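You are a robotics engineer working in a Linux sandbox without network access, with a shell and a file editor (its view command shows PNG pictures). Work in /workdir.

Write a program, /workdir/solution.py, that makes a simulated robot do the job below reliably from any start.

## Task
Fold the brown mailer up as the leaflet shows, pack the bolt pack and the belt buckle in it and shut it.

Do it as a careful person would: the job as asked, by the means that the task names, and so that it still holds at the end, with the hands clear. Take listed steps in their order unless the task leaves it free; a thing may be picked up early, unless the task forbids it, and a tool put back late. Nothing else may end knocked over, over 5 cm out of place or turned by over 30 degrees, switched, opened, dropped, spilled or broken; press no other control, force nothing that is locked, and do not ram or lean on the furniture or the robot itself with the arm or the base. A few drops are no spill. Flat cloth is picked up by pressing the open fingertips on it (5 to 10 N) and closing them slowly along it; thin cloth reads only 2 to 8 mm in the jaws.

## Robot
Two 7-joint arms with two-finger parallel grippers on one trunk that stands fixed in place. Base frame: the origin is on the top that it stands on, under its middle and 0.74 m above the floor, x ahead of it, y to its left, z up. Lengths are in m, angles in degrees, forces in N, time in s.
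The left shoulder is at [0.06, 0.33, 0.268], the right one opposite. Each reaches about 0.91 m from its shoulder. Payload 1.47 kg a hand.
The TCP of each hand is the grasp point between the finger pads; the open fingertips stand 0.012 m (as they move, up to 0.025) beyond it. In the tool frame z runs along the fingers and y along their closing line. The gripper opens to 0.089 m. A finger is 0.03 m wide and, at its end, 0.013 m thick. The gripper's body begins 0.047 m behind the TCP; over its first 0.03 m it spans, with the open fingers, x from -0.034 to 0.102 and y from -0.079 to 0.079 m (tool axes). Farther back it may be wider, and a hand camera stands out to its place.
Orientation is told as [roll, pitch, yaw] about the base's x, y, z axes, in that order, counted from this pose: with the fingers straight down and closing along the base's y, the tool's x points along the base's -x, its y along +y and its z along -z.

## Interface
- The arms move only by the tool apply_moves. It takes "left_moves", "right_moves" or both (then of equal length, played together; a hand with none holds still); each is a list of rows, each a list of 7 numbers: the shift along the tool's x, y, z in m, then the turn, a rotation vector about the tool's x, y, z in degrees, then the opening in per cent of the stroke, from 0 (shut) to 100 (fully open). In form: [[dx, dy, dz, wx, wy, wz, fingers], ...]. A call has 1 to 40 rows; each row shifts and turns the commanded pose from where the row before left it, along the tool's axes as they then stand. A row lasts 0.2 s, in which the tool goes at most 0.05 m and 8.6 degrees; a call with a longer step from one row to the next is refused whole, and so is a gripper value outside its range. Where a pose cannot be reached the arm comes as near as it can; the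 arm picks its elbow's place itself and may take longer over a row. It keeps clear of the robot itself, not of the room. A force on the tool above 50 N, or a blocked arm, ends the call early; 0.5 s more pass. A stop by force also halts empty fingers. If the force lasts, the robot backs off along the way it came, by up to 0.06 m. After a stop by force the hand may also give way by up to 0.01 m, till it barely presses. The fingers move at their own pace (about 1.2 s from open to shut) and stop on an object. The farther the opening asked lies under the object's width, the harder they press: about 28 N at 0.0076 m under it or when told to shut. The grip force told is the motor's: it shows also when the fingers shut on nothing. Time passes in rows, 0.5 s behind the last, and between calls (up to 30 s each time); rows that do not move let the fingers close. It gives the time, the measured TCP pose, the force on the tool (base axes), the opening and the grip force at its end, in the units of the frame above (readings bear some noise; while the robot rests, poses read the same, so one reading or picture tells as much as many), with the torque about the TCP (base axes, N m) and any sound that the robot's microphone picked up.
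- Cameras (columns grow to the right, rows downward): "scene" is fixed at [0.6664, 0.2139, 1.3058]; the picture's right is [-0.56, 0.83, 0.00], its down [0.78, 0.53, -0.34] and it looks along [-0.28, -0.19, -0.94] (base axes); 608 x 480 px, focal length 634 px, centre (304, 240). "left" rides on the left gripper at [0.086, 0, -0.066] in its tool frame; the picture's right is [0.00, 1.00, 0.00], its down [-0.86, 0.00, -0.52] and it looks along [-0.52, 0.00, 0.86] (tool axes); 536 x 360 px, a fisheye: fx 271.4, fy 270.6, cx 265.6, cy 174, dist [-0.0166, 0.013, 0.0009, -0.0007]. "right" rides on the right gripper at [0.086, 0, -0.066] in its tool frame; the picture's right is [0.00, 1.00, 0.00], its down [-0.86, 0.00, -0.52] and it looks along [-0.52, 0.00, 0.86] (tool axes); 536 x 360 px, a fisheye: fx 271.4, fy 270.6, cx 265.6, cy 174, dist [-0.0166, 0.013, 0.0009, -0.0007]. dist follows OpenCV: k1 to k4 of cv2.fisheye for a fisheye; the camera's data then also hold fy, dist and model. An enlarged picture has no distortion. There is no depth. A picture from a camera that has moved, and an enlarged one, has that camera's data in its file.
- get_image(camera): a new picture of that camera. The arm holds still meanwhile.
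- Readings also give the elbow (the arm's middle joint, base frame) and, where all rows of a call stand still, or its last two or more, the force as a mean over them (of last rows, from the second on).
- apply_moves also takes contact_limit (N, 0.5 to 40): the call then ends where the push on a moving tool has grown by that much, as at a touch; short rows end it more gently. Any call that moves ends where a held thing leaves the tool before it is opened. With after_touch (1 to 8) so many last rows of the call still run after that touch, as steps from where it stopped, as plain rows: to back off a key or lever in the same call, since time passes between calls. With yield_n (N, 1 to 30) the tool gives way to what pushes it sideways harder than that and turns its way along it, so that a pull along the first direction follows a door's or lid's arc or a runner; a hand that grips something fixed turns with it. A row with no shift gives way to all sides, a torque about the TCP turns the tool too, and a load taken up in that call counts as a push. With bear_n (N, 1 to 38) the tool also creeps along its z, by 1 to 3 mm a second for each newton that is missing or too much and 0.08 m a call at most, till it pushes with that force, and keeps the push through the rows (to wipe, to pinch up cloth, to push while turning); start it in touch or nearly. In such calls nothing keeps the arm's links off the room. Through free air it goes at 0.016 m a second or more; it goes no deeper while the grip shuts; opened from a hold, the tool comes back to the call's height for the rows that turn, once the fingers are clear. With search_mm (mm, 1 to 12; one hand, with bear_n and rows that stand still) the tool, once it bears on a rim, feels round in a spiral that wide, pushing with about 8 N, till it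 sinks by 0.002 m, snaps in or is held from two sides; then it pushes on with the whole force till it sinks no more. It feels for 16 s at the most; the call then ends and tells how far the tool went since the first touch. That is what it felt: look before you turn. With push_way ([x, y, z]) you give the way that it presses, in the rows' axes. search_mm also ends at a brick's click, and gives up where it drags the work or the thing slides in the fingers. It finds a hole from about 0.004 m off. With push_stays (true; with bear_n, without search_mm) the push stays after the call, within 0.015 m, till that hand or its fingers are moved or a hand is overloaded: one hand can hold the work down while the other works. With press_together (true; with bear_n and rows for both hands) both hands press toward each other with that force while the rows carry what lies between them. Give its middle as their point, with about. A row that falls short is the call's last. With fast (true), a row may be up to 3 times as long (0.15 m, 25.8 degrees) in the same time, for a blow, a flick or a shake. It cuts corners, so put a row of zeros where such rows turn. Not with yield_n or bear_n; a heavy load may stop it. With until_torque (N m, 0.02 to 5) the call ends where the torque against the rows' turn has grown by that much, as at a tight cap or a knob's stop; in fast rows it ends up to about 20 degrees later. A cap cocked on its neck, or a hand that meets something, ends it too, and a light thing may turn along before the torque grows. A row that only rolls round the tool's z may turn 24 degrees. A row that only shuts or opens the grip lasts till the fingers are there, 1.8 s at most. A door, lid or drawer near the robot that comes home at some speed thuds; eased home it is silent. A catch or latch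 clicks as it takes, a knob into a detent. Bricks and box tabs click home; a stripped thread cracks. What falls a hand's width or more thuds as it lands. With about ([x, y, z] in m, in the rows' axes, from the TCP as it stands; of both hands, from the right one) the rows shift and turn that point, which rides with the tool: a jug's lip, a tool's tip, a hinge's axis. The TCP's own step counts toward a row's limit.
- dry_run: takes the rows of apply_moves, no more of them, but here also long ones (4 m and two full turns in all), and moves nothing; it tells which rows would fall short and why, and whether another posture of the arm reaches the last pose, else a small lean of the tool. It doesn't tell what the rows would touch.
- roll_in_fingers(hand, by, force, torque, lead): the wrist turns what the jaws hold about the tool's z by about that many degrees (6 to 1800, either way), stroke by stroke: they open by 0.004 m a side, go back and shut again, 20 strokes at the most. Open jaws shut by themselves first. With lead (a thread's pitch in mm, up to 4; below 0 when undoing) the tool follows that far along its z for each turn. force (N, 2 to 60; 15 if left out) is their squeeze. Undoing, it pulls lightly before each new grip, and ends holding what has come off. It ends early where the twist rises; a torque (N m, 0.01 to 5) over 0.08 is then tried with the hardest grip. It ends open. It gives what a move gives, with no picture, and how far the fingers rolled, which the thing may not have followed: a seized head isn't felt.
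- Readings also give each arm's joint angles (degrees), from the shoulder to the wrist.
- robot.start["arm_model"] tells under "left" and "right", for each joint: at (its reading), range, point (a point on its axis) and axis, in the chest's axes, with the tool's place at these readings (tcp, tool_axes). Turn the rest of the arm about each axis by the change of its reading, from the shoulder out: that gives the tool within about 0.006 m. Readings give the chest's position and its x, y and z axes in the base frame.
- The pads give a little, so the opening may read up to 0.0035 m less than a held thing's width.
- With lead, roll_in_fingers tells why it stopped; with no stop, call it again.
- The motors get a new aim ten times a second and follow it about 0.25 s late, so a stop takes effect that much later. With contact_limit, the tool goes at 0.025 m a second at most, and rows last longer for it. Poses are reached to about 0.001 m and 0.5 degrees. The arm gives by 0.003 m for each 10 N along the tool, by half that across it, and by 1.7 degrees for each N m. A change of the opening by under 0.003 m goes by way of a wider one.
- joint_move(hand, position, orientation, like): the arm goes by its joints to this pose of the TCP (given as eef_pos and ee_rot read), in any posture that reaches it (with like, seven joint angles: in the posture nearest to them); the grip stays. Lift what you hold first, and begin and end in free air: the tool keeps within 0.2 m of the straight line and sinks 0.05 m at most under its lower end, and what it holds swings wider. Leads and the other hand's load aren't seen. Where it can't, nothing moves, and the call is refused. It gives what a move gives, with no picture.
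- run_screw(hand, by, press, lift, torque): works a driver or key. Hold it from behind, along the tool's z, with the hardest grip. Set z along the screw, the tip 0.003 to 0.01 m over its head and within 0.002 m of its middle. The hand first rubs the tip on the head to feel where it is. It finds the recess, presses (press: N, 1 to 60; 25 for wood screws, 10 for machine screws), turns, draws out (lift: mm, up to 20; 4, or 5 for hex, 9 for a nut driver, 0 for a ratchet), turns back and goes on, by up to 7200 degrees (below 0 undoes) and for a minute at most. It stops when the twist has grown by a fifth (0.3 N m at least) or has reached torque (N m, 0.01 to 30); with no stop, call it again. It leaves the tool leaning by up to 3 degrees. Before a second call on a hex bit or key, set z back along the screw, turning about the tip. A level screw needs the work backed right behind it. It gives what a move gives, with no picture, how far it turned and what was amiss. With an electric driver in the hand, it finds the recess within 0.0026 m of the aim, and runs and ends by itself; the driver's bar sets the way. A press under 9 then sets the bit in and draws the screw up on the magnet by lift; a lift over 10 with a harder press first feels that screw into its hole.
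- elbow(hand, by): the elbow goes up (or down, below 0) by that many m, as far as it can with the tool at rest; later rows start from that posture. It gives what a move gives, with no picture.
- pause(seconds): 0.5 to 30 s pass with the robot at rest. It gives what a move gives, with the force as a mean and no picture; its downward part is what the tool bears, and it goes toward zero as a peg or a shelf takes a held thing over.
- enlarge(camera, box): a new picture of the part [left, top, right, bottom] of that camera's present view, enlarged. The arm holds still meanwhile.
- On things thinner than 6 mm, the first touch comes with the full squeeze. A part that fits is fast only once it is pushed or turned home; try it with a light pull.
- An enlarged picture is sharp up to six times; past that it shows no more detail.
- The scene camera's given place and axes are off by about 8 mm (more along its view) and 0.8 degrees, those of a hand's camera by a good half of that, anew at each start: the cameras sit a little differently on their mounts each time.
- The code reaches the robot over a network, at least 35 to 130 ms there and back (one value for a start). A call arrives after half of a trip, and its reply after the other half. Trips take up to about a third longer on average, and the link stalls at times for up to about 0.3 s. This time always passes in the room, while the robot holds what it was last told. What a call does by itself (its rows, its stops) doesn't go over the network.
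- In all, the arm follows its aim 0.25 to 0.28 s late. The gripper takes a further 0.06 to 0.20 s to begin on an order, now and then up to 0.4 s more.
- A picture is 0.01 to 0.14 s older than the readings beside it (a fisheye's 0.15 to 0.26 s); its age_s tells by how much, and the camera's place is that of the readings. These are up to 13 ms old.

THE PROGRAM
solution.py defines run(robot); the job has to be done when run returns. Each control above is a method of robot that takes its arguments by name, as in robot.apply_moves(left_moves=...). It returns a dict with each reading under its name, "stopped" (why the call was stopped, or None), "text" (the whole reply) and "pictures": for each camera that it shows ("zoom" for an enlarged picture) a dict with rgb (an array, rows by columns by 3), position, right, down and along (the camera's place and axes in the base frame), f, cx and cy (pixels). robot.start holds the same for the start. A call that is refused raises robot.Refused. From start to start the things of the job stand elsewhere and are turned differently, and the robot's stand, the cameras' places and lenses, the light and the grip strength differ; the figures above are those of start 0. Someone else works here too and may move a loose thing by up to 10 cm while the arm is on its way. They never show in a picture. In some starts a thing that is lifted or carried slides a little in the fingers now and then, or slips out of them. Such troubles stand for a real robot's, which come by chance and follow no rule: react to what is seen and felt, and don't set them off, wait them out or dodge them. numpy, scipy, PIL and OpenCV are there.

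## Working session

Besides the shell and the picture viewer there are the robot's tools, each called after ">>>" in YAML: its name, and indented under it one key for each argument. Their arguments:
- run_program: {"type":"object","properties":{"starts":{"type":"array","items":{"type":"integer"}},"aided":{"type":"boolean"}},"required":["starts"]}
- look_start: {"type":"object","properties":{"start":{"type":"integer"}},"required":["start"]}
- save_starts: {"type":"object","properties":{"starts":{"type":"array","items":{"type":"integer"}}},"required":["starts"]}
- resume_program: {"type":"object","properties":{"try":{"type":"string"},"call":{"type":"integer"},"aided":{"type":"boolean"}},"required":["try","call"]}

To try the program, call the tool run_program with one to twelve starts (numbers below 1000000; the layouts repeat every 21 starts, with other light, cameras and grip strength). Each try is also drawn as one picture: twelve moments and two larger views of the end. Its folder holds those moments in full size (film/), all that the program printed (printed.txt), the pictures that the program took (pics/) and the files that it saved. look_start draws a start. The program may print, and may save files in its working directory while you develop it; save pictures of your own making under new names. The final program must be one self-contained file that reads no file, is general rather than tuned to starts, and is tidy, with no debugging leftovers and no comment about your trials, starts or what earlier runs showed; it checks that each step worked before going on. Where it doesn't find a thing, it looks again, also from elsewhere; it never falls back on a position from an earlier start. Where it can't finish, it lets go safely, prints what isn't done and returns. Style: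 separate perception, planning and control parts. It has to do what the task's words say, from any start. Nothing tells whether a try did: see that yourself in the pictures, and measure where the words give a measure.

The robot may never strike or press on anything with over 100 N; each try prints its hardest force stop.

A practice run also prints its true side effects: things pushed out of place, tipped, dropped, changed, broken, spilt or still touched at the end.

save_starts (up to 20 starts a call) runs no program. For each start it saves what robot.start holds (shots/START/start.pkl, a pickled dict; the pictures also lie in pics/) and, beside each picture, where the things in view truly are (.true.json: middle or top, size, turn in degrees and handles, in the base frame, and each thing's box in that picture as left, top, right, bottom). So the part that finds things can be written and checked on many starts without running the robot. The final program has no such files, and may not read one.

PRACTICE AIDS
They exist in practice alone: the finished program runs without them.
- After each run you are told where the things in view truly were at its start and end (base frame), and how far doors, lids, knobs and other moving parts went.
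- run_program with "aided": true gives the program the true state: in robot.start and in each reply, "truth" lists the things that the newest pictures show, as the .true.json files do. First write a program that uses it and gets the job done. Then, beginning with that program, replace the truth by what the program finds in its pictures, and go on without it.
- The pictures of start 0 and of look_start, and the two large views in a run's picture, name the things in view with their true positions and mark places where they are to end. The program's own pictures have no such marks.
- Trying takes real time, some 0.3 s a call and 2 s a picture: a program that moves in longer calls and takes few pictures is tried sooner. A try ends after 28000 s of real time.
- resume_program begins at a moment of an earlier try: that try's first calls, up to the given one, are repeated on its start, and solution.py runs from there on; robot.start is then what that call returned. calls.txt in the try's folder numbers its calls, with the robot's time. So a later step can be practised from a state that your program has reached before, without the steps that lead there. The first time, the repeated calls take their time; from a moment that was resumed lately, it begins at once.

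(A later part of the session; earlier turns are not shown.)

>>> run_program:
  starts: [3,9,12,14,1,0]
  aided: true

```text
start 3: the program ran to its end; ended at 440 s after 205 calls; force stops 1, the hardest at 55 N; side effects: none; picture: runs/044_start3/film.png
truly, at the start (base frame, m): brown mailer middle [0.167, -0.101, 0.002], turned 119.0 degrees; bolt pack middle [0.244, -0.44, 0.009], turned -138.0 degrees; brown mailer inside top [0.163, -0.103, 0.003], turned 119.0 degrees; belt buckle middle [0.114, 0.23, 0.011], turned 22.0 degrees; push rivet middle [0.01, -0.677, 0.017], turned -90.0 degrees; heater key middle [0.085, -0.685, 0.014], turned 78.0 degrees; push rivet middle [0.01, -0.633, 0.017], turned -90.0 degrees; switch slider middle [0.155, -0.685, 0.017], turned 90.0 degrees; fan key middle [0.085, -0.627, 0.014], turned 74.0 degrees; rivet block middle [0.01, -0.655, 0.009], turned 90.0 degrees; switch slider middle [0.155, -0.627, 0.017], turned 96.0 degrees; memory key middle [0.23, -0.685, 0.014], turned 90.0 degrees; relay middle [0.085, -0.57, 0.008], turned 90.0 degrees; circuit board middle [0.0, -0.9, 0.021], turned 90.0 degrees; switch slider middle [0.155, -0.569, 0.017], turned 102.0 degrees; memory key middle [0.23, -0.627, 0.014], turned 86.0 degrees
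truly, at the end (base frame, m): brown mailer middle [0.274, -0.063, 0.002], turned -61.0 degrees; bolt pack middle [0.244, -0.44, 0.009], turned -138.0 degrees; brown mailer inside top [0.277, -0.061, 0.003], turned -61.0 degrees; belt buckle middle [0.114, 0.23, 0.011], turned 22.0 degrees; brown mailer right inner wall middle [0.327, -0.158, 0.07], turned to 69.0 degrees (shut 90.0, open 0.0); brown mailer right wall top middle [0.34, -0.181, 0.052], turned to 34.6 degrees (shut 90.0, open 0.0); brown mailer right front ear middle [0.278, -0.164, 0.039], turned to 87.5 degrees (shut 90.0, open 0.0); brown mailer right outer wall middle [0.33, -0.163, 0.025], turned to 47.7 degrees (shut 90.0, open 0.0); brown mailer right back ear middle [0.352, -0.124, 0.036], turned to 85.2 degrees (shut 90.0, open 0.0); brown mailer right lid wing middle [0.421, -0.101, 0.1], turned to 1.2 degrees (shut 90.0, open 0.0); brown mailer front wall middle [0.213, -0.096, 0.03], turned to 65.7 degrees (shut 90.0, open 0.0); brown mailer lid middle [0.37, -0.009, 0.1], turned to -37.8 degrees (shut 90.0, open 0.0); brown mailer back wall middle [0.328, -0.032, 0.033], turned to 78.9 degrees (shut 90.0, open 0.0); brown mailer tuck flap middle [0.424, 0.022, 0.154], turned to -0.0 degrees (shut 90.0, open 0.0); brown mailer left lid wing middle [0.319, 0.083, 0.1], turned to 0.4 degrees (shut 90.0, open 0.0); brown mailer left front ear middle [0.158, 0.004, 0.029], turned to 0.0 degrees (shut 90.0, open 0.0)
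truly, parts that move: brown mailer left front ear turns from 90 (shut) to 0 (open) degrees: -0 at the start, -0 to 0.1 on the way, 0 at the end; brown mailer front wall turns from 90 (shut) to 0 (open) degrees: 0 at the start, -4.9 to 130.1 on the way, 65.7 at the end; brown mailer left inner wall turns from 90 (shut) to 0 (open) degrees: 0 at the start, 0 to 0.3 on the way, 0.2 at the end; brown mailer left wall top turns from 90 (shut) to 0 (open) degrees: 0 at the start, 0 to 0.5 on the way, 0.4 at the end; brown mailer left outer wall turns from 90 (shut) to 0 (open) degrees: -0 at the start, -1.3 to 1 on the way, 0.4 at the end; brown mailer right front ear turns from 90 (shut) to 0 (open) degrees: -0 at the start, -0 to 153.1 on the way, 87.5 at the end; brown mailer right outer wall turns from 90 (shut) to 0 (open) degrees: -0 at the start, -0 to 90.5 on the way, 47.7 at the end; brown mailer right wall top turns from 90 (shut) to 0 (open) degrees: 0 at the start, 0 to 66.6 on the way, 34.6 at the end
Trouble in locking the first side wall: the right arm did not get through: stopped in row 4 (right hand): the held thing left the tool; the commanded pose is now the measured one
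Trouble in locking the first side wall: the right arm did not get through: stopped in row 4 (right hand): the held thing left the tool; the commanded pose is now the measured one
Trouble in locking the first side wall: the right arm did not get through: stopped in row 7 (right hand): the force on the tool passed its limit at 55 N (the readings are from after the stop); the commanded pose is now the measured one
Not done: locking the first side wall, turning the mailer round, folding the second ears, locking the second side wall, folding the tuck flap, folding the first wing, turning the mailer back, packing the bolt pack, packing the belt buckle, folding the second wing, shutting the lid.

start 9: the program ran to its end; ended at 966 s after 441 calls; force stops 0; side effects: none; picture: runs/044_start9/film.png
truly, at the start (base frame, m): brown mailer middle [0.216, 0.113, 0.002], turned 118.0 degrees; bolt pack middle [0.195, -0.317, 0.009], turned 159.0 degrees; brown mailer inside top [0.212, 0.111, 0.003], turned 118.0 degrees; belt buckle middle [0.274, 0.394, 0.011], turned 89.0 degrees; brown mailer left front ear middle [0.346, 0.051, 0.002], turned to -0.0 degrees (shut 90.0, open 0.0); brown mailer left inner wall middle [0.306, -0.059, 0.002], turned to 0.0 degrees (shut 90.0, open 0.0); brown mailer left wall top middle [0.29, -0.029, 0.002], turned to 0.0 degrees (shut 90.0, open 0.0); brown mailer left outer wall middle [0.274, 0.002, 0.002], turned to -0.0 degrees (shut 90.0, open 0.0); brown mailer front wall middle [0.294, 0.153, 0.002], turned to 0.0 degrees (shut 90.0, open 0.0); brown mailer right front ear middle [0.24, 0.255, 0.002], turned to -0.0 degrees (shut 90.0, open 0.0); brown mailer left back ear middle [0.192, -0.029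, 0.002], turned to 0.0 degrees (shut 90.0, open 0.0)
truly, at the end (base frame, m): brown mailer middle [0.292, -0.072, 0.002], turned -59.0 degrees; bolt pack middle [0.315, -0.091, 0.012], turned 29.0 degrees; brown mailer inside top [0.295, -0.069, 0.003], turned -59.0 degrees; belt buckle middle [0.29, 0.201, 0.011], turned 88.0 degrees; brown mailer left lid wing middle [0.325, 0.038, 0.12], turned to 103.0 degrees (shut 90.0, open 0.0); brown mailer left back ear middle [0.274, 0.023, 0.034], turned to 89.5 degrees (shut 90.0, open 0.0); brown mailer left wall top middle [0.245, 0.006, 0.064], turned to 92.4 degrees (shut 90.0, open 0.0); brown mailer left outer wall middle [0.243, 0.009, 0.033], turned to 89.5 degrees (shut 90.0, open 0.0); brown mailer left inner wall middle [0.247, 0.002, 0.033], turned to 87.0 degrees (shut 90.0, open 0.0); brown mailer tuck flap middle [0.404, -0.004, 0.169], turned to 61.1 degrees (shut 90.0, open 0.0); brown mailer lid middle [0.378, -0.02, 0.103], turned to -39.7 degrees (shut 90.0, open 0.0); brown mailer back wall middle [0.343, -0.041, 0.033], turned to 85.1 degrees (shut 90.0, open 0.0); brown mailer front wall middle [0.243, -0.101, 0.033], turned to 89.7 degrees (shut 90.0, open 0.0); brown mailer right lid wing middle [0.432, -0.11, 0.104], turned to 1.1 degrees (shut 90.0, open 0.0); brown mailer right wall top middle [0.339, -0.149, 0.065], turned to 85.5 degrees (shut 90.0, open 0.0); brown mailer right inner wall middle [0.337, -0.145, 0.034], turned to 93.8 degrees (shut 90.0, open 0.0)
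truly, parts that move: brown mailer left front ear turns from 90 (shut) to 0 (open) degrees: -0 at the start, -0 to 156.1 on the way, 89.5 at the end; brown mailer left inner wall turns from 90 (shut) to 0 (open) degrees: 0 at the start, 0 to 109.4 on the way, 87 at the end; brown mailer left wall top turns from 90 (shut) to 0 (open) degrees: 0 at the start, 0 to 99.6 on the way, 92.4 at the end; brown mailer left outer wall turns from 90 (shut) to 0 (open) degrees: -0 at the start, -1 to 90.5 on the way, 89.5 at the end; brown mailer front wall turns from 90 (shut) to 0 (open) degrees: 0 at the start, -2.9 to 129.6 on the way, 89.7 at the end; brown mailer right front ear turns from 90 (shut) to 0 (open) degrees: -0 at the start, -0 to 152.7 on the way, 89.5 at the end; brown mailer left back ear turns from 90 (shut) to 0 (open) degrees: 0 at the start, -15.7 to 149 on the way, 89.5 at the end; brown mailer left lid wing turns from 90 (shut) to 0 (open) degrees: 0 at the start, -4.8 to 172 on the way, 103 at the end
Trouble in packing the belt buckle: the right hand has not got the belt buckle
Trouble in packing the belt buckle: the belt buckle is no longer where it was
Trouble in packing the belt buckle: the belt buckle is no longer where it was
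Not done: packing the belt buckle, folding the second wing, shutting the lid.

start 12: the program ran to its end; ended at 521 s after 230 calls; force stops 0; side effects: none; picture: runs/044_start12/film.png
truly, at the start (base frame, m): brown mailer middle [0.198, 0.073, 0.002], turned 95.0 degrees; bolt pack middle [0.123, -0.202, 0.009], turned 47.0 degrees; brown mailer inside top [0.194, 0.072, 0.003], turned 95.0 degrees; belt buckle middle [0.222, 0.397, 0.011], turned 142.0 degrees; brown mailer front wall middle [0.286, 0.08, 0.002], turned to 0.0 degrees (shut 90.0, open 0.0); brown mailer left front ear middle [0.294, -0.035, 0.002], turned to -0.0 degrees (shut 90.0, open 0.0); brown mailer right front ear middle [0.275, 0.194, 0.002], turned to -0.0 degrees (shut 90.0, open 0.0); brown mailer left outer wall middle [0.209, -0.052, 0.002], turned to -0.0 degrees (shut 90.0, open 0.0); brown mailer left wall top middle [0.212, -0.087, 0.002], turned to 0.0 degrees (shut 90.0, open 0.0); brown mailer left inner wall middle [0.214, -0.121, 0.002], turned to 0.0 degrees (shut 90.0, open 0.0); brown mailer right outer wall middle [0.188, 0.197, 0.002], turned to -0.0 degrees (shut 90.0, open 0.0); brown mailer left back ear middle [0.121, -0.049, 0.002], turned to 0.0 degrees (shut 90.0, open 0.0); brown mailer back wall middle [0.11, 0.065, 0.002], turned to -0.0 degrees (shut 90.0, open 0.0); brown mailer right wall top middle [0.185, 0.232, 0.002], turned to 0.0 degrees (shut 90.0, open 0.0)
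truly, at the end (base frame, m): brown mailer middle [0.303, -0.063, 0.002], turned -62.0 degrees; bolt pack middle [0.123, -0.202, 0.009], turned 47.0 degrees; brown mailer inside top [0.307, -0.061, 0.003], turned -62.0 degrees; belt buckle middle [0.222, 0.397, 0.011], turned 142.0 degrees; brown mailer right front ear middle [0.304, -0.163, 0.039], turned to 92.4 degrees (shut 90.0, open 0.0); brown mailer right inner wall middle [0.367, -0.184, 0.06], turned to 58.9 degrees (shut 90.0, open 0.0); brown mailer right back ear middle [0.379, -0.126, 0.036], turned to 87.5 degrees (shut 90.0, open 0.0); brown mailer right outer wall middle [0.361, -0.171, 0.015], turned to 24.9 degrees (shut 90.0, open 0.0); brown mailer right wall top middle [0.375, -0.197, 0.031], turned to 38.9 degrees (shut 90.0, open 0.0); brown mailer front wall middle [0.242, -0.096, 0.03], turned to 65.3 degrees (shut 90.0, open 0.0); brown mailer right lid wing middle [0.449, -0.104, 0.1], turned to 1.1 degrees (shut 90.0, open 0.0); brown mailer back wall middle [0.358, -0.034, 0.033], turned to 79.8 degrees (shut 90.0, open 0.0); brown mailer lid middle [0.4, -0.011, 0.099], turned to -39.6 degrees (shut 90.0, open 0.0); brown mailer tuck flap middle [0.455, 0.018, 0.152], turned to -0.0 degrees (shut 90.0, open 0.0); brown mailer left front ear middle [0.188, 0.006, 0.029], turned to 0.0 degrees (shut 90.0, open 0.0); brown mailer left lid wing middle [0.35, 0.081, 0.099], turned to 0.3 degrees (shut 90.0, open 0.0)
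truly, parts that move: brown mailer front wall turns from 90 (shut) to 0 (open) degrees: 0 at the start, -2.8 to 130 on the way, 65.3 at the end; brown mailer left front ear turns from 90 (shut) to 0 (open) degrees: -0 at the start, -0 to -0 on the way, 0 at the end; brown mailer right front ear turns from 90 (shut) to 0 (open) degrees: -0 at the start, -0 to 157.8 on the way, 92.4 at the end; brown mailer left outer wall turns from 90 (shut) to 0 (open) degrees: -0 at the start, -0.6 to 0.8 on the way, 0.3 at the end; brown mailer left wall top turns from 90 (shut) to 0 (open) degrees: 0 at the start, 0 to 0.4 on the way, 0.3 at the end; brown mailer left inner wall turns from 90 (shut) to 0 (open) degrees: 0 at the start, 0 to 0.2 on the way, 0.1 at the end; brown mailer right outer wall turns from 90 (shut) to 0 (open) degrees: -0 at the start, -0 to 90.5 on the way, 24.9 at the end; brown mailer left back ear turns from 90 (shut) to 0 (open) degrees: 0 at the start, -17.2 to 0.4 on the way, -14.6 at the end
Trouble in locking the first side wall: the tabs of the side wall have not clicked
Trouble in locking the first side wall: the right arm did not get through: stopped in row 3 (right hand): the held thing left the tool; the commanded pose is now the measured one
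Trouble in locking the first side wall: the tabs of the side wall have not clicked
Not done: locking the first side wall, turning the mailer round, folding the second ears, locking the second side wall, folding the tuck flap, folding the first wing, turning the mailer back, packing the bolt pack, packing the belt buckle, folding the second wing, shutting the lid.

start 14: the program ran to its end; ended at 396 s after 177 calls; force stops 2, the hardest at 61 N; side effects: none; picture: runs/044_start14/film.png
truly, at the start (base frame, m): brown mailer middle [0.216, 0.062, 0.002], turned 71.0 degrees; bolt pack middle [0.129, -0.211, 0.009], turned -74.0 degrees; brown mailer inside top [0.213, 0.063, 0.003], turned 71.0 degrees; belt buckle middle [0.263, 0.376, 0.011], turned 87.0 degrees; brown mailer front wall middle [0.299, 0.033, 0.002], turned to 0.0 degrees (shut 90.0, open 0.0); brown mailer left front ear middle [0.261, -0.075, 0.002], turned to -0.0 degrees (shut 90.0, open 0.0); brown mailer right front ear middle [0.336, 0.142, 0.002], turned to -0.0 degrees (shut 90.0, open 0.0); brown mailer left outer wall middle [0.175, -0.056, 0.002], turned to -0.0 degrees (shut 90.0, open 0.0); brown mailer left wall top middle [0.164, -0.089, 0.002], turned to 0.0 degrees (shut 90.0, open 0.0); brown mailer left inner wall middle [0.153, -0.122, 0.002], turned to 0.0 degrees (shut 90.0, open 0.0); brown mailer right outer wall middle [0.257, 0.18, 0.002], turned to -0.0 degrees (shut 90.0, open 0.0); brown mailer right inner wall middle [0.28, 0.245, 0.002], turned to 0.0 degrees (shut 90.0, open 0.0); brown mailer right wall top middle [0.269, 0.213, 0.002], turned to 0.0 degrees (shut 90.0, open 0.0); brown mailer back wall middle [0.133, 0.091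, 0.002], turned to -0.0 degrees (shut 90.0, open 0.0); brown mailer left back ear middle [0.097, -0.018, 0.002], turned to 0.0 degrees (shut 90.0, open 0.0); brown mailer right back ear middle [0.172, 0.199, 0.002], turned to 0.0 degrees (shut 90.0, open 0.0)
truly, at the end (base frame, m): brown mailer middle [0.304, -0.065, 0.002], turned -62.0 degrees; bolt pack middle [0.129, -0.211, 0.009], turned -74.0 degrees; brown mailer inside top [0.307, -0.063, 0.003], turned -62.0 degrees; belt buckle middle [0.263, 0.376, 0.011], turned 87.0 degrees; brown mailer right inner wall middle [0.36, -0.171, 0.068], turned to 66.6 degrees (shut 90.0, open 0.0); brown mailer right front ear middle [0.305, -0.166, 0.039], turned to 89.9 degrees (shut 90.0, open 0.0); brown mailer right wall top middle [0.371, -0.191, 0.045], turned to 33.8 degrees (shut 90.0, open 0.0); brown mailer right lid wing middle [0.45, -0.107, 0.101], turned to 1.2 degrees (shut 90.0, open 0.0); brown mailer right back ear middle [0.381, -0.13, 0.036], turned to 82.9 degrees (shut 90.0, open 0.0); brown mailer right outer wall middle [0.359, -0.169, 0.022], turned to 40.0 degrees (shut 90.0, open 0.0); brown mailer lid middle [0.4, -0.014, 0.1], turned to -38.2 degrees (shut 90.0, open 0.0); brown mailer front wall middle [0.243, -0.098, 0.03], turned to 65.5 degrees (shut 90.0, open 0.0); brown mailer back wall middle [0.359, -0.036, 0.033], turned to 79.7 degrees (shut 90.0, open 0.0); brown mailer tuck flap middle [0.455, 0.015, 0.155], turned to -0.0 degrees (shut 90.0, open 0.0); brown mailer left lid wing middle [0.35, 0.079, 0.1], turned to 0.1 degrees (shut 90.0, open 0.0); brown mailer left front ear middle [0.189, 0.003, 0.029], turned to 0.0 degrees (shut 90.0, open 0.0)
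truly, parts that move: brown mailer front wall turns from 90 (shut) to 0 (open) degrees: 0 at the start, -1.1 to 130.1 on the way, 65.5 at the end; brown mailer left front ear turns from 90 (shut) to 0 (open) degrees: -0 at the start, -0 to -0 on the way, 0 at the end; brown mailer right front ear turns from 90 (shut) to 0 (open) degrees: -0 at the start, -0 to 152.5 on the way, 89.9 at the end; brown mailer left outer wall turns from 90 (shut) to 0 (open) degrees: -0 at the start, -1.4 to 1.6 on the way, 0.4 at the end; brown mailer left wall top turns from 90 (shut) to 0 (open) degrees: 0 at the start, 0 to 0.4 on the way, 0.4 at the end; brown mailer left inner wall turns from 90 (shut) to 0 (open) degrees: 0 at the start, 0 to 0.2 on the way, 0.2 at the end; brown mailer right outer wall turns from 90 (shut) to 0 (open) degrees: -0 at the start, -0 to 90.4 on the way, 40 at the end; brown mailer right inner wall turns from 90 (shut) to 0 (open) degrees: 0 at the start, 0 to 121.7 on the way, 66.6 at the end
Trouble in locking the first side wall: the right arm did not get through: stopped in row 10 (right hand): the force on the tool passed its limit at 52 N (the readings are from after the stop); the commanded pose is now the measured one
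Trouble in locking the first side wall: the right arm did not get through: stopped in row 8 (right hand): the force on the tool passed its limit at 61 N (the readings are from after the stop); the commanded pose is now the measured one
Trouble in locking the first side wall: the right arm did not get through: stopped in row 4 (right hand): the held thing left the tool; the commanded pose is now the measured one
Not done: locking the first side wall, turning the mailer round, folding the second ears, locking the second side wall, folding the tuck flap, folding the first wing, turning the mailer back, packing the bolt pack, packing the belt buckle, folding the second wing, shutting the lid.

start 1: the program ran to its end; ended at 449 s after 202 calls; force stops 3, the hardest at 61 N; side effects: none; picture: runs/044_start1/film.png
truly, at the start (base frame, m): brown mailer middle [0.176, -0.11, 0.002], turned 68.0 degrees; bolt pack middle [0.2, -0.4, 0.009], turned -128.0 degrees; brown mailer inside top [0.172, -0.108, 0.003], turned 68.0 degrees; belt buckle middle [0.044, 0.187, 0.011], turned 123.0 degrees; push rivet middle [0.01, -0.677, 0.017], turned -90.0 degrees; heater key middle [0.085, -0.685, 0.014], turned 78.0 degrees; push rivet middle [0.01, -0.633, 0.017], turned -90.0 degrees; switch slider middle [0.155, -0.685, 0.017], turned 90.0 degrees; fan key middle [0.085, -0.627, 0.014], turned 74.0 degrees; rivet block middle [0.01, -0.655, 0.009], turned 90.0 degrees; brown mailer right front ear middle [0.299, -0.035, 0.002], turned to -0.0 degrees (shut 90.0, open 0.0); switch slider middle [0.155, -0.627, 0.017], turned 96.0 degrees; memory key middle [0.23, -0.685, 0.014], turned 90.0 degrees; relay middle [0.085, -0.57, 0.008], turned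 90.0 degrees; circuit board middle [0.0, -0.9, 0.021], turned 90.0 degrees; brown mailer right wall top middle [0.235, 0.039, 0.002], turned to 0.0 degrees (shut 90.0, open 0.0)
truly, at the end (base frame, m): brown mailer middle [0.27, -0.063, 0.002], turned -59.0 degrees; bolt pack middle [0.2, -0.4, 0.009], turned -128.0 degrees; brown mailer inside top [0.274, -0.061, 0.003], turned -59.0 degrees; belt buckle middle [0.044, 0.187, 0.011], turned 123.0 degrees; brown mailer right inner wall middle [0.324, -0.153, 0.072], turned to 61.8 degrees (shut 90.0, open 0.0); brown mailer right wall top middle [0.338, -0.177, 0.054], turned to 39.5 degrees (shut 90.0, open 0.0); brown mailer right front ear middle [0.277, -0.164, 0.039], turned to 90.9 degrees (shut 90.0, open 0.0); brown mailer right outer wall middle [0.328, -0.16, 0.026], turned to 51.2 degrees (shut 90.0, open 0.0); brown mailer right back ear middle [0.349, -0.122, 0.036], turned to 87.0 degrees (shut 90.0, open 0.0); brown mailer right lid wing middle [0.418, -0.098, 0.1], turned to 1.1 degrees (shut 90.0, open 0.0); brown mailer front wall middle [0.211, -0.099, 0.03], turned to 65.7 degrees (shut 90.0, open 0.0); brown mailer lid middle [0.364, -0.007, 0.1], turned to -38.8 degrees (shut 90.0, open 0.0); brown mailer back wall middle [0.324, -0.031, 0.033], turned to 79.9 degrees (shut 90.0, open 0.0); brown mailer tuck flap middle [0.418, 0.025, 0.154], turned to -0.0 degrees (shut 90.0, open 0.0); brown mailer left lid wing middle [0.31, 0.083, 0.1], turned to 0.2 degrees (shut 90.0, open 0.0); brown mailer left front ear middle [0.152, 0.0, 0.029], turned to 0.0 degrees (shut 90.0, open 0.0)
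truly, parts that move: brown mailer right front ear turns from 90 (shut) to 0 (open) degrees: -0 at the start, -0 to 154.6 on the way, 90.9 at the end; brown mailer right wall top turns from 90 (shut) to 0 (open) degrees: 0 at the start, 0 to 70.4 on the way, 39.5 at the end; brown mailer right outer wall turns from 90 (shut) to 0 (open) degrees: -0 at the start, -0 to 90.4 on the way, 51.2 at the end; brown mailer front wall turns from 90 (shut) to 0 (open) degrees: 0 at the start, -3.8 to 130.1 on the way, 65.7 at the end; brown mailer right inner wall turns from 90 (shut) to 0 (open) degrees: 0 at the start, 0 to 109 on the way, 61.8 at the end; brown mailer right back ear turns from 90 (shut) to 0 (open) degrees: 0 at the start, -28.8 to 149.3 on the way, 87 at the end; brown mailer left front ear turns from 90 (shut) to 0 (open) degrees: -0 at the start, -0 to -0 on the way, 0 at the end; brown mailer left outer wall turns from 90 (shut) to 0 (open) degrees: -0 at the start, -1.1 to 0.9 on the way, 0.4 at the end
Trouble in locking the first side wall: the right arm did not get through: stopped in row 10 (right hand): the force on the tool passed its limit at 54 N (the readings are from after the stop); the commanded pose is now the measured one
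Trouble in locking the first side wall: the right arm did not get through: stopped in row 7 (right hand): the force on the tool passed its limit at 61 N (the readings are from after the stop); the commanded pose is now the measured one
Trouble in locking the first side wall: the right arm did not get through: stopped in row 10 (right hand): the force on the tool passed its limit at 55 N (the readings are from after the stop); the commanded pose is now the measured one
Not done: locking the first side wall, turning the mailer round, folding the second ears, locking the second side wall, folding the tuck flap, folding the first wing, turning the mailer back, packing the bolt pack, packing the belt buckle, folding the second wing, shutting the lid.

start 0: the program ran to its end; ended at 720 s after 317 calls; force stops 0; side effects: none; picture: runs/044_start0/film.png
truly, at the start (base frame, m): brown mailer middle [0.248, 0.014, 0.002], turned 83.0 degrees; bolt pack middle [0.282, -0.283, 0.009], turned -139.0 degrees; brown mailer inside top [0.244, 0.014, 0.003], turned 83.0 degrees; belt buckle middle [0.248, 0.325, 0.011], turned 23.0 degrees; brown mailer left front ear middle [0.32, -0.111, 0.002], turned to -0.0 degrees (shut 90.0, open 0.0); brown mailer front wall middle [0.335, 0.003, 0.002], turned to 0.0 degrees (shut 90.0, open 0.0); brown mailer right front ear middle [0.347, 0.118, 0.002], turned to -0.0 degrees (shut 90.0, open 0.0); brown mailer right inner wall middle [0.27, 0.207, 0.002], turned to 0.0 degrees (shut 90.0, open 0.0); brown mailer left wall top middle [0.229, -0.145, 0.002], turned to 0.0 degrees (shut 90.0, open 0.0); brown mailer left outer wall middle [0.233, -0.11, 0.002], turned to -0.0 degrees (shut 90.0, open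 0.0); brown mailer left inner wall middle [0.225, -0.179, 0.002], turned to 0.0 degrees (shut 90.0, open 0.0); brown mailer right wall top middle [0.266, 0.172, 0.002], turned to 0.0 degrees (shut 90.0, open 0.0); brown mailer right outer wall middle [0.262, 0.138, 0.002], turned to -0.0 degrees (shut 90.0, open 0.0); brown mailer right back ear middle [0.175, 0.138, 0.002], turned to 0.0 degrees (shut 90.0, open 0.0); brown mailer left back ear middle [0.148, -0.09, 0.002], turned to 0.0 degrees (shut 90.0, open 0.0); brown mailer back wall middle [0.16, 0.024, 0.002], turned to -0.0 degrees (shut 90.0, open 0.0)
truly, at the end (base frame, m): brown mailer middle [0.292, -0.052, 0.002], turned -59.0 degrees; bolt pack middle [0.31, -0.07, 0.012], turned -151.0 degrees; brown mailer inside top [0.295, -0.05, 0.003], turned -59.0 degrees; belt buckle middle [0.291, 0.218, 0.011], turned 85.0 degrees; brown mailer left lid wing middle [0.326, 0.058, 0.119], turned to 103.0 degrees (shut 90.0, open 0.0); brown mailer left back ear middle [0.275, 0.043, 0.034], turned to 89.5 degrees (shut 90.0, open 0.0); brown mailer left wall top middle [0.246, 0.025, 0.065], turned to 89.8 degrees (shut 90.0, open 0.0); brown mailer left outer wall middle [0.244, 0.028, 0.033], turned to 89.5 degrees (shut 90.0, open 0.0); brown mailer left inner wall middle [0.248, 0.022, 0.034], turned to 89.6 degrees (shut 90.0, open 0.0); brown mailer tuck flap middle [0.406, 0.016, 0.168], turned to 61.3 degrees (shut 90.0, open 0.0); brown mailer lid middle [0.379, 0.0, 0.103], turned to -40.1 degrees (shut 90.0, open 0.0); brown mailer back wall middle [0.343, -0.022, 0.033], turned to 84.6 degrees (shut 90.0, open 0.0); brown mailer front wall middle [0.243, -0.081, 0.033], turned to 90.1 degrees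 (shut 90.0, open 0.0); brown mailer right lid wing middle [0.433, -0.091, 0.103], turned to 1.1 degrees (shut 90.0, open 0.0); brown mailer right wall top middle [0.338, -0.13, 0.065], turned to 79.8 degrees (shut 90.0, open 0.0); brown mailer right inner wall middle [0.336, -0.127, 0.035], turned to 99.5 degrees (shut 90.0, open 0.0)
truly, parts that move: brown mailer left front ear turns from 90 (shut) to 0 (open) degrees: -0 at the start, -0 to 150.4 on the way, 89.5 at the end; brown mailer front wall turns from 90 (shut) to 0 (open) degrees: 0 at the start, -7 to 130.6 on the way, 90.1 at the end; brown mailer right front ear turns from 90 (shut) to 0 (open) degrees: -0 at the start, -0 to 155.1 on the way, 89.5 at the end; brown mailer right inner wall turns from 90 (shut) to 0 (open) degrees: 0 at the start, 0 to 110.5 on the way, 99.5 at the end; brown mailer left wall top turns from 90 (shut) to 0 (open) degrees: 0 at the start, 0 to 92.3 on the way, 89.8 at the end; brown mailer left outer wall turns from 90 (shut) to 0 (open) degrees: -0 at the start, -0.1 to 90.4 on the way, 89.5 at the end; brown mailer left inner wall turns from 90 (shut) to 0 (open) degrees: 0 at the start, 0 to 109.7 on the way, 89.6 at the end; brown mailer right wall top turns from 90 (shut) to 0 (open) degrees: 0 at the start, 0 to 81.3 on the way, 79.8 at the end
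Trouble in packing the belt buckle: the belt buckle is no longer where it was
Trouble in packing the belt buckle: the belt buckle is no longer where it was
Trouble in packing the belt buckle: the belt buckle is no longer where it was
Not done: packing the belt buckle, folding the second wing, shutting the lid.
```

```bash
cd /workdir; for s in 3 12 14 1 9 0; do echo "== $s"; grep "SEEN" runs/044_start$s/log.txt | grep -m1 "rfe=" | cut -c1-170; awk '/STEP 5/{n++} n==1' runs/044_start$s/log.txt | grep "roll_wall" | head -7 | sed 's/roll_wall<f//' | cut -c1-150; done
```

```text
== 3
 SEEN p22 [  0.2661  -0.0643 -60.6311] err [ 0.1  1.7 -0.6] fw=90/90 bw=77/76 l=-36/-37 rfe=88/91 rbe=88/85 lbe=0/-12 
  t327 r prepare  [-31  16  15 128  29  76 118]
  t330 r  approach F[ 0  0 -1] w0.0000 M0.266,-0.065,-60 bw=75 row=4 rwt=2 
  t335 r  lift F[1 0 0] w0.0341 M0.266,-0.065,-60 rbe=88 riw=5 row=87 rwt=5 
  t336 r  bend F[2 0 5] w0.0346 M0.265,-0.065,-60 rbe=100 riw=18 row=90 rwt=67 
  t340 r  crease F[ 0  1 10] w0.0194 M0.267,-0.066,-60 rbe=89 riw=71 row=88 rwt=57 
  t347 r  roll F[-1  2  6] w0.0355 M0.267,-0.066,-60 riw=103 rwt=47 
  t350 r  squeeze F[ 1  0 -4] w0.0161 M0.267,-0.069,-60 tilt2 low=1 riw=120 rwt=51 
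== 12
 SEEN p22 [  0.2949  -0.0651 -61.4927] err [-0.1  0.9 -0.5] fw=89/90 bw=81/81 l=-37/-37 rfe=88/93 rbe=88/88 lbe=0/-15 
  t321 r prepare  [-34  20  19 123  28  76 121]
  t325 r  approach F[0 0 0] w0.0000 M0.295,-0.066,-61 bw=78 row=3 rwt=2 
  t329 r  lift F[1 0 0] w0.0340 M0.295,-0.066,-61 riw=5 row=88 rwt=6 
  t331 r  bend F[ 2 -2  4] w0.0340 M0.295,-0.066,-61 rbe=97 riw=19 row=90 rwt=67 
  t335 r  crease F[-4 -2 14] w0.0194 M0.295,-0.066,-61 bw=80 rbe=92 riw=58 rwt=71 
  t342 r  roll F[-1  1  1] w0.0339 M0.295,-0.066,-61 rbe=89 riw=85 
  t344 r  squeeze F[ 2 -3 -8] w0.0096 M0.295,-0.067,-61 tilt2 rfe=90 riw=112 rwt=68 
== 14
 SEEN p20 [  0.2971  -0.0672 -60.8575] err [ 1.1 -0.2  0.1] fw=90/90 bw=80/79 l=-36/-37 rfe=88/90 rbe=88/84 lbe=0/-11 
  t272 r prepare  [-33  21  18 121  27  77 122]
  t276 r  approach F[0 0 0] w0.0000 M0.296,-0.067,-61 bw=77 row=3 
  t281 r  lift F[ 1 -1 -1] w0.0336 M0.296,-0.067,-61 rbe=88 riw=5 row=86 rwt=6 
  t283 r  bend F[-1  1  4] w0.0344 M0.296,-0.067,-61 rbe=97 riw=22 row=90 rwt=65 
  t286 r  crease F[-3  0 14] w0.0196 M0.296,-0.067,-61 rbe=88 riw=61 row=86 rwt=61 
  t293 r  roll F[-1  2  1] w0.0346 M0.296,-0.068,-61 riw=96 row=89 rwt=58 
  t295 r  squeeze F[ 1 -1 -8] w0.0100 M0.297,-0.070,-61 tilt2 low=2 riw=122 
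== 1
 SEEN p21 [  0.2591  -0.0676 -60.0267] err [ 1.1  0.4 -0. ] fw=89/90 bw=78/76 l=-37/-38 rfe=88/91 rbe=88/86 lbe=0/-13 
  t327 r prepare  [-12  15  -5 128  32  79 114]
  t330 r  approach F[0 0 1] w0.0003 M0.258,-0.067,-60 bw=75 row=3 
  t334 r  lift F[1 0 0] w0.0339 M0.258,-0.067,-60 rbe=88 riw=5 row=85 rwt=6 
  t336 r  bend F[2 0 4] w0.0339 M0.257,-0.068,-60 rbe=99 riw=20 row=90 rwt=65 
  t340 r  crease F[-5 -3 28] w0.0210 M0.259,-0.067,-60 riw=23 rwt=70 
  t347 r  roll F[ 7  2 17] w0.0467 M0.257,-0.070,-60 rbe=89 riw=95 rwt=52 
  t349 r  squeeze F[-3 11 -1] w0.0464 M0.258,-0.075,-61 tilt1 riw=105 rwt=46 
== 9
 SEEN p20 [  0.2982  -0.0651 -60.8133] err [ 1.2  1.9 -0.8] fw=90/90 bw=83/83 l=-36/-36 rfe=88/91 rbe=89/90 lbe=0/-16 
  t280 r prepare  [-34  21  19 121  27  77 122]
  t284 r  approach F[ 0 -1 -1] w0.0000 M0.297,-0.067,-60 row=4 rwt=2 
  t288 r  lift F[1 0 0] w0.0341 M0.297,-0.067,-60 riw=5 row=87 rwt=6 
  t290 r  bend F[ 2 -1  4] w0.0341 M0.297,-0.067,-60 riw=15 row=90 rwt=71 
  t293 r  crease F[-2  0 13] w0.0187 M0.298,-0.067,-61 bw=84 riw=37 rwt=89 
  t300 r  roll F[-1 -1  2] w0.0345 M0.298,-0.067,-61 bw=86 riw=54 rwt=97 
  t302 r  squeeze F[ 2 -3 -4] w0.0097 M0.297,-0.067,-60 tilt1 bw=83 riw=110 rwt=71 
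== 0
 SEEN p19 [  0.2954  -0.0452 -61.4806] err [ 0.4  0.8 -0.5] fw=90/90 bw=82/81 l=-35/-35 rfe=88/91 rbe=89/86 lbe=0/-12 
  t262 r prepare  [-52  23  40 125  22  72 128]
  t266 r  approach F[ 0 -1  0] w0.0000 M0.295,-0.046,-61 row=4 rwt=2 
  t270 r  lift F[0 0 0] w0.0339 M0.295,-0.046,-61 rbe=89 riw=5 row=86 rwt=6 
  t272 r  bend F[ 2 -2  4] w0.0339 M0.295,-0.046,-61 rbe=91 riw=35 row=90 rwt=52 
  t275 r  crease F[ 0  1 12] w0.0186 M0.295,-0.046,-61 rbe=89 riw=50 row=88 rwt=78 
  t283 r  roll F[-2  2  0] w0.0344 M0.295,-0.046,-61 riw=73 rwt=81 
  t285 r  squeeze F[ 2 -2 -7] w0.0098 M0.295,-0.048,-61 tilt2 riw=110 rwt=70 
```

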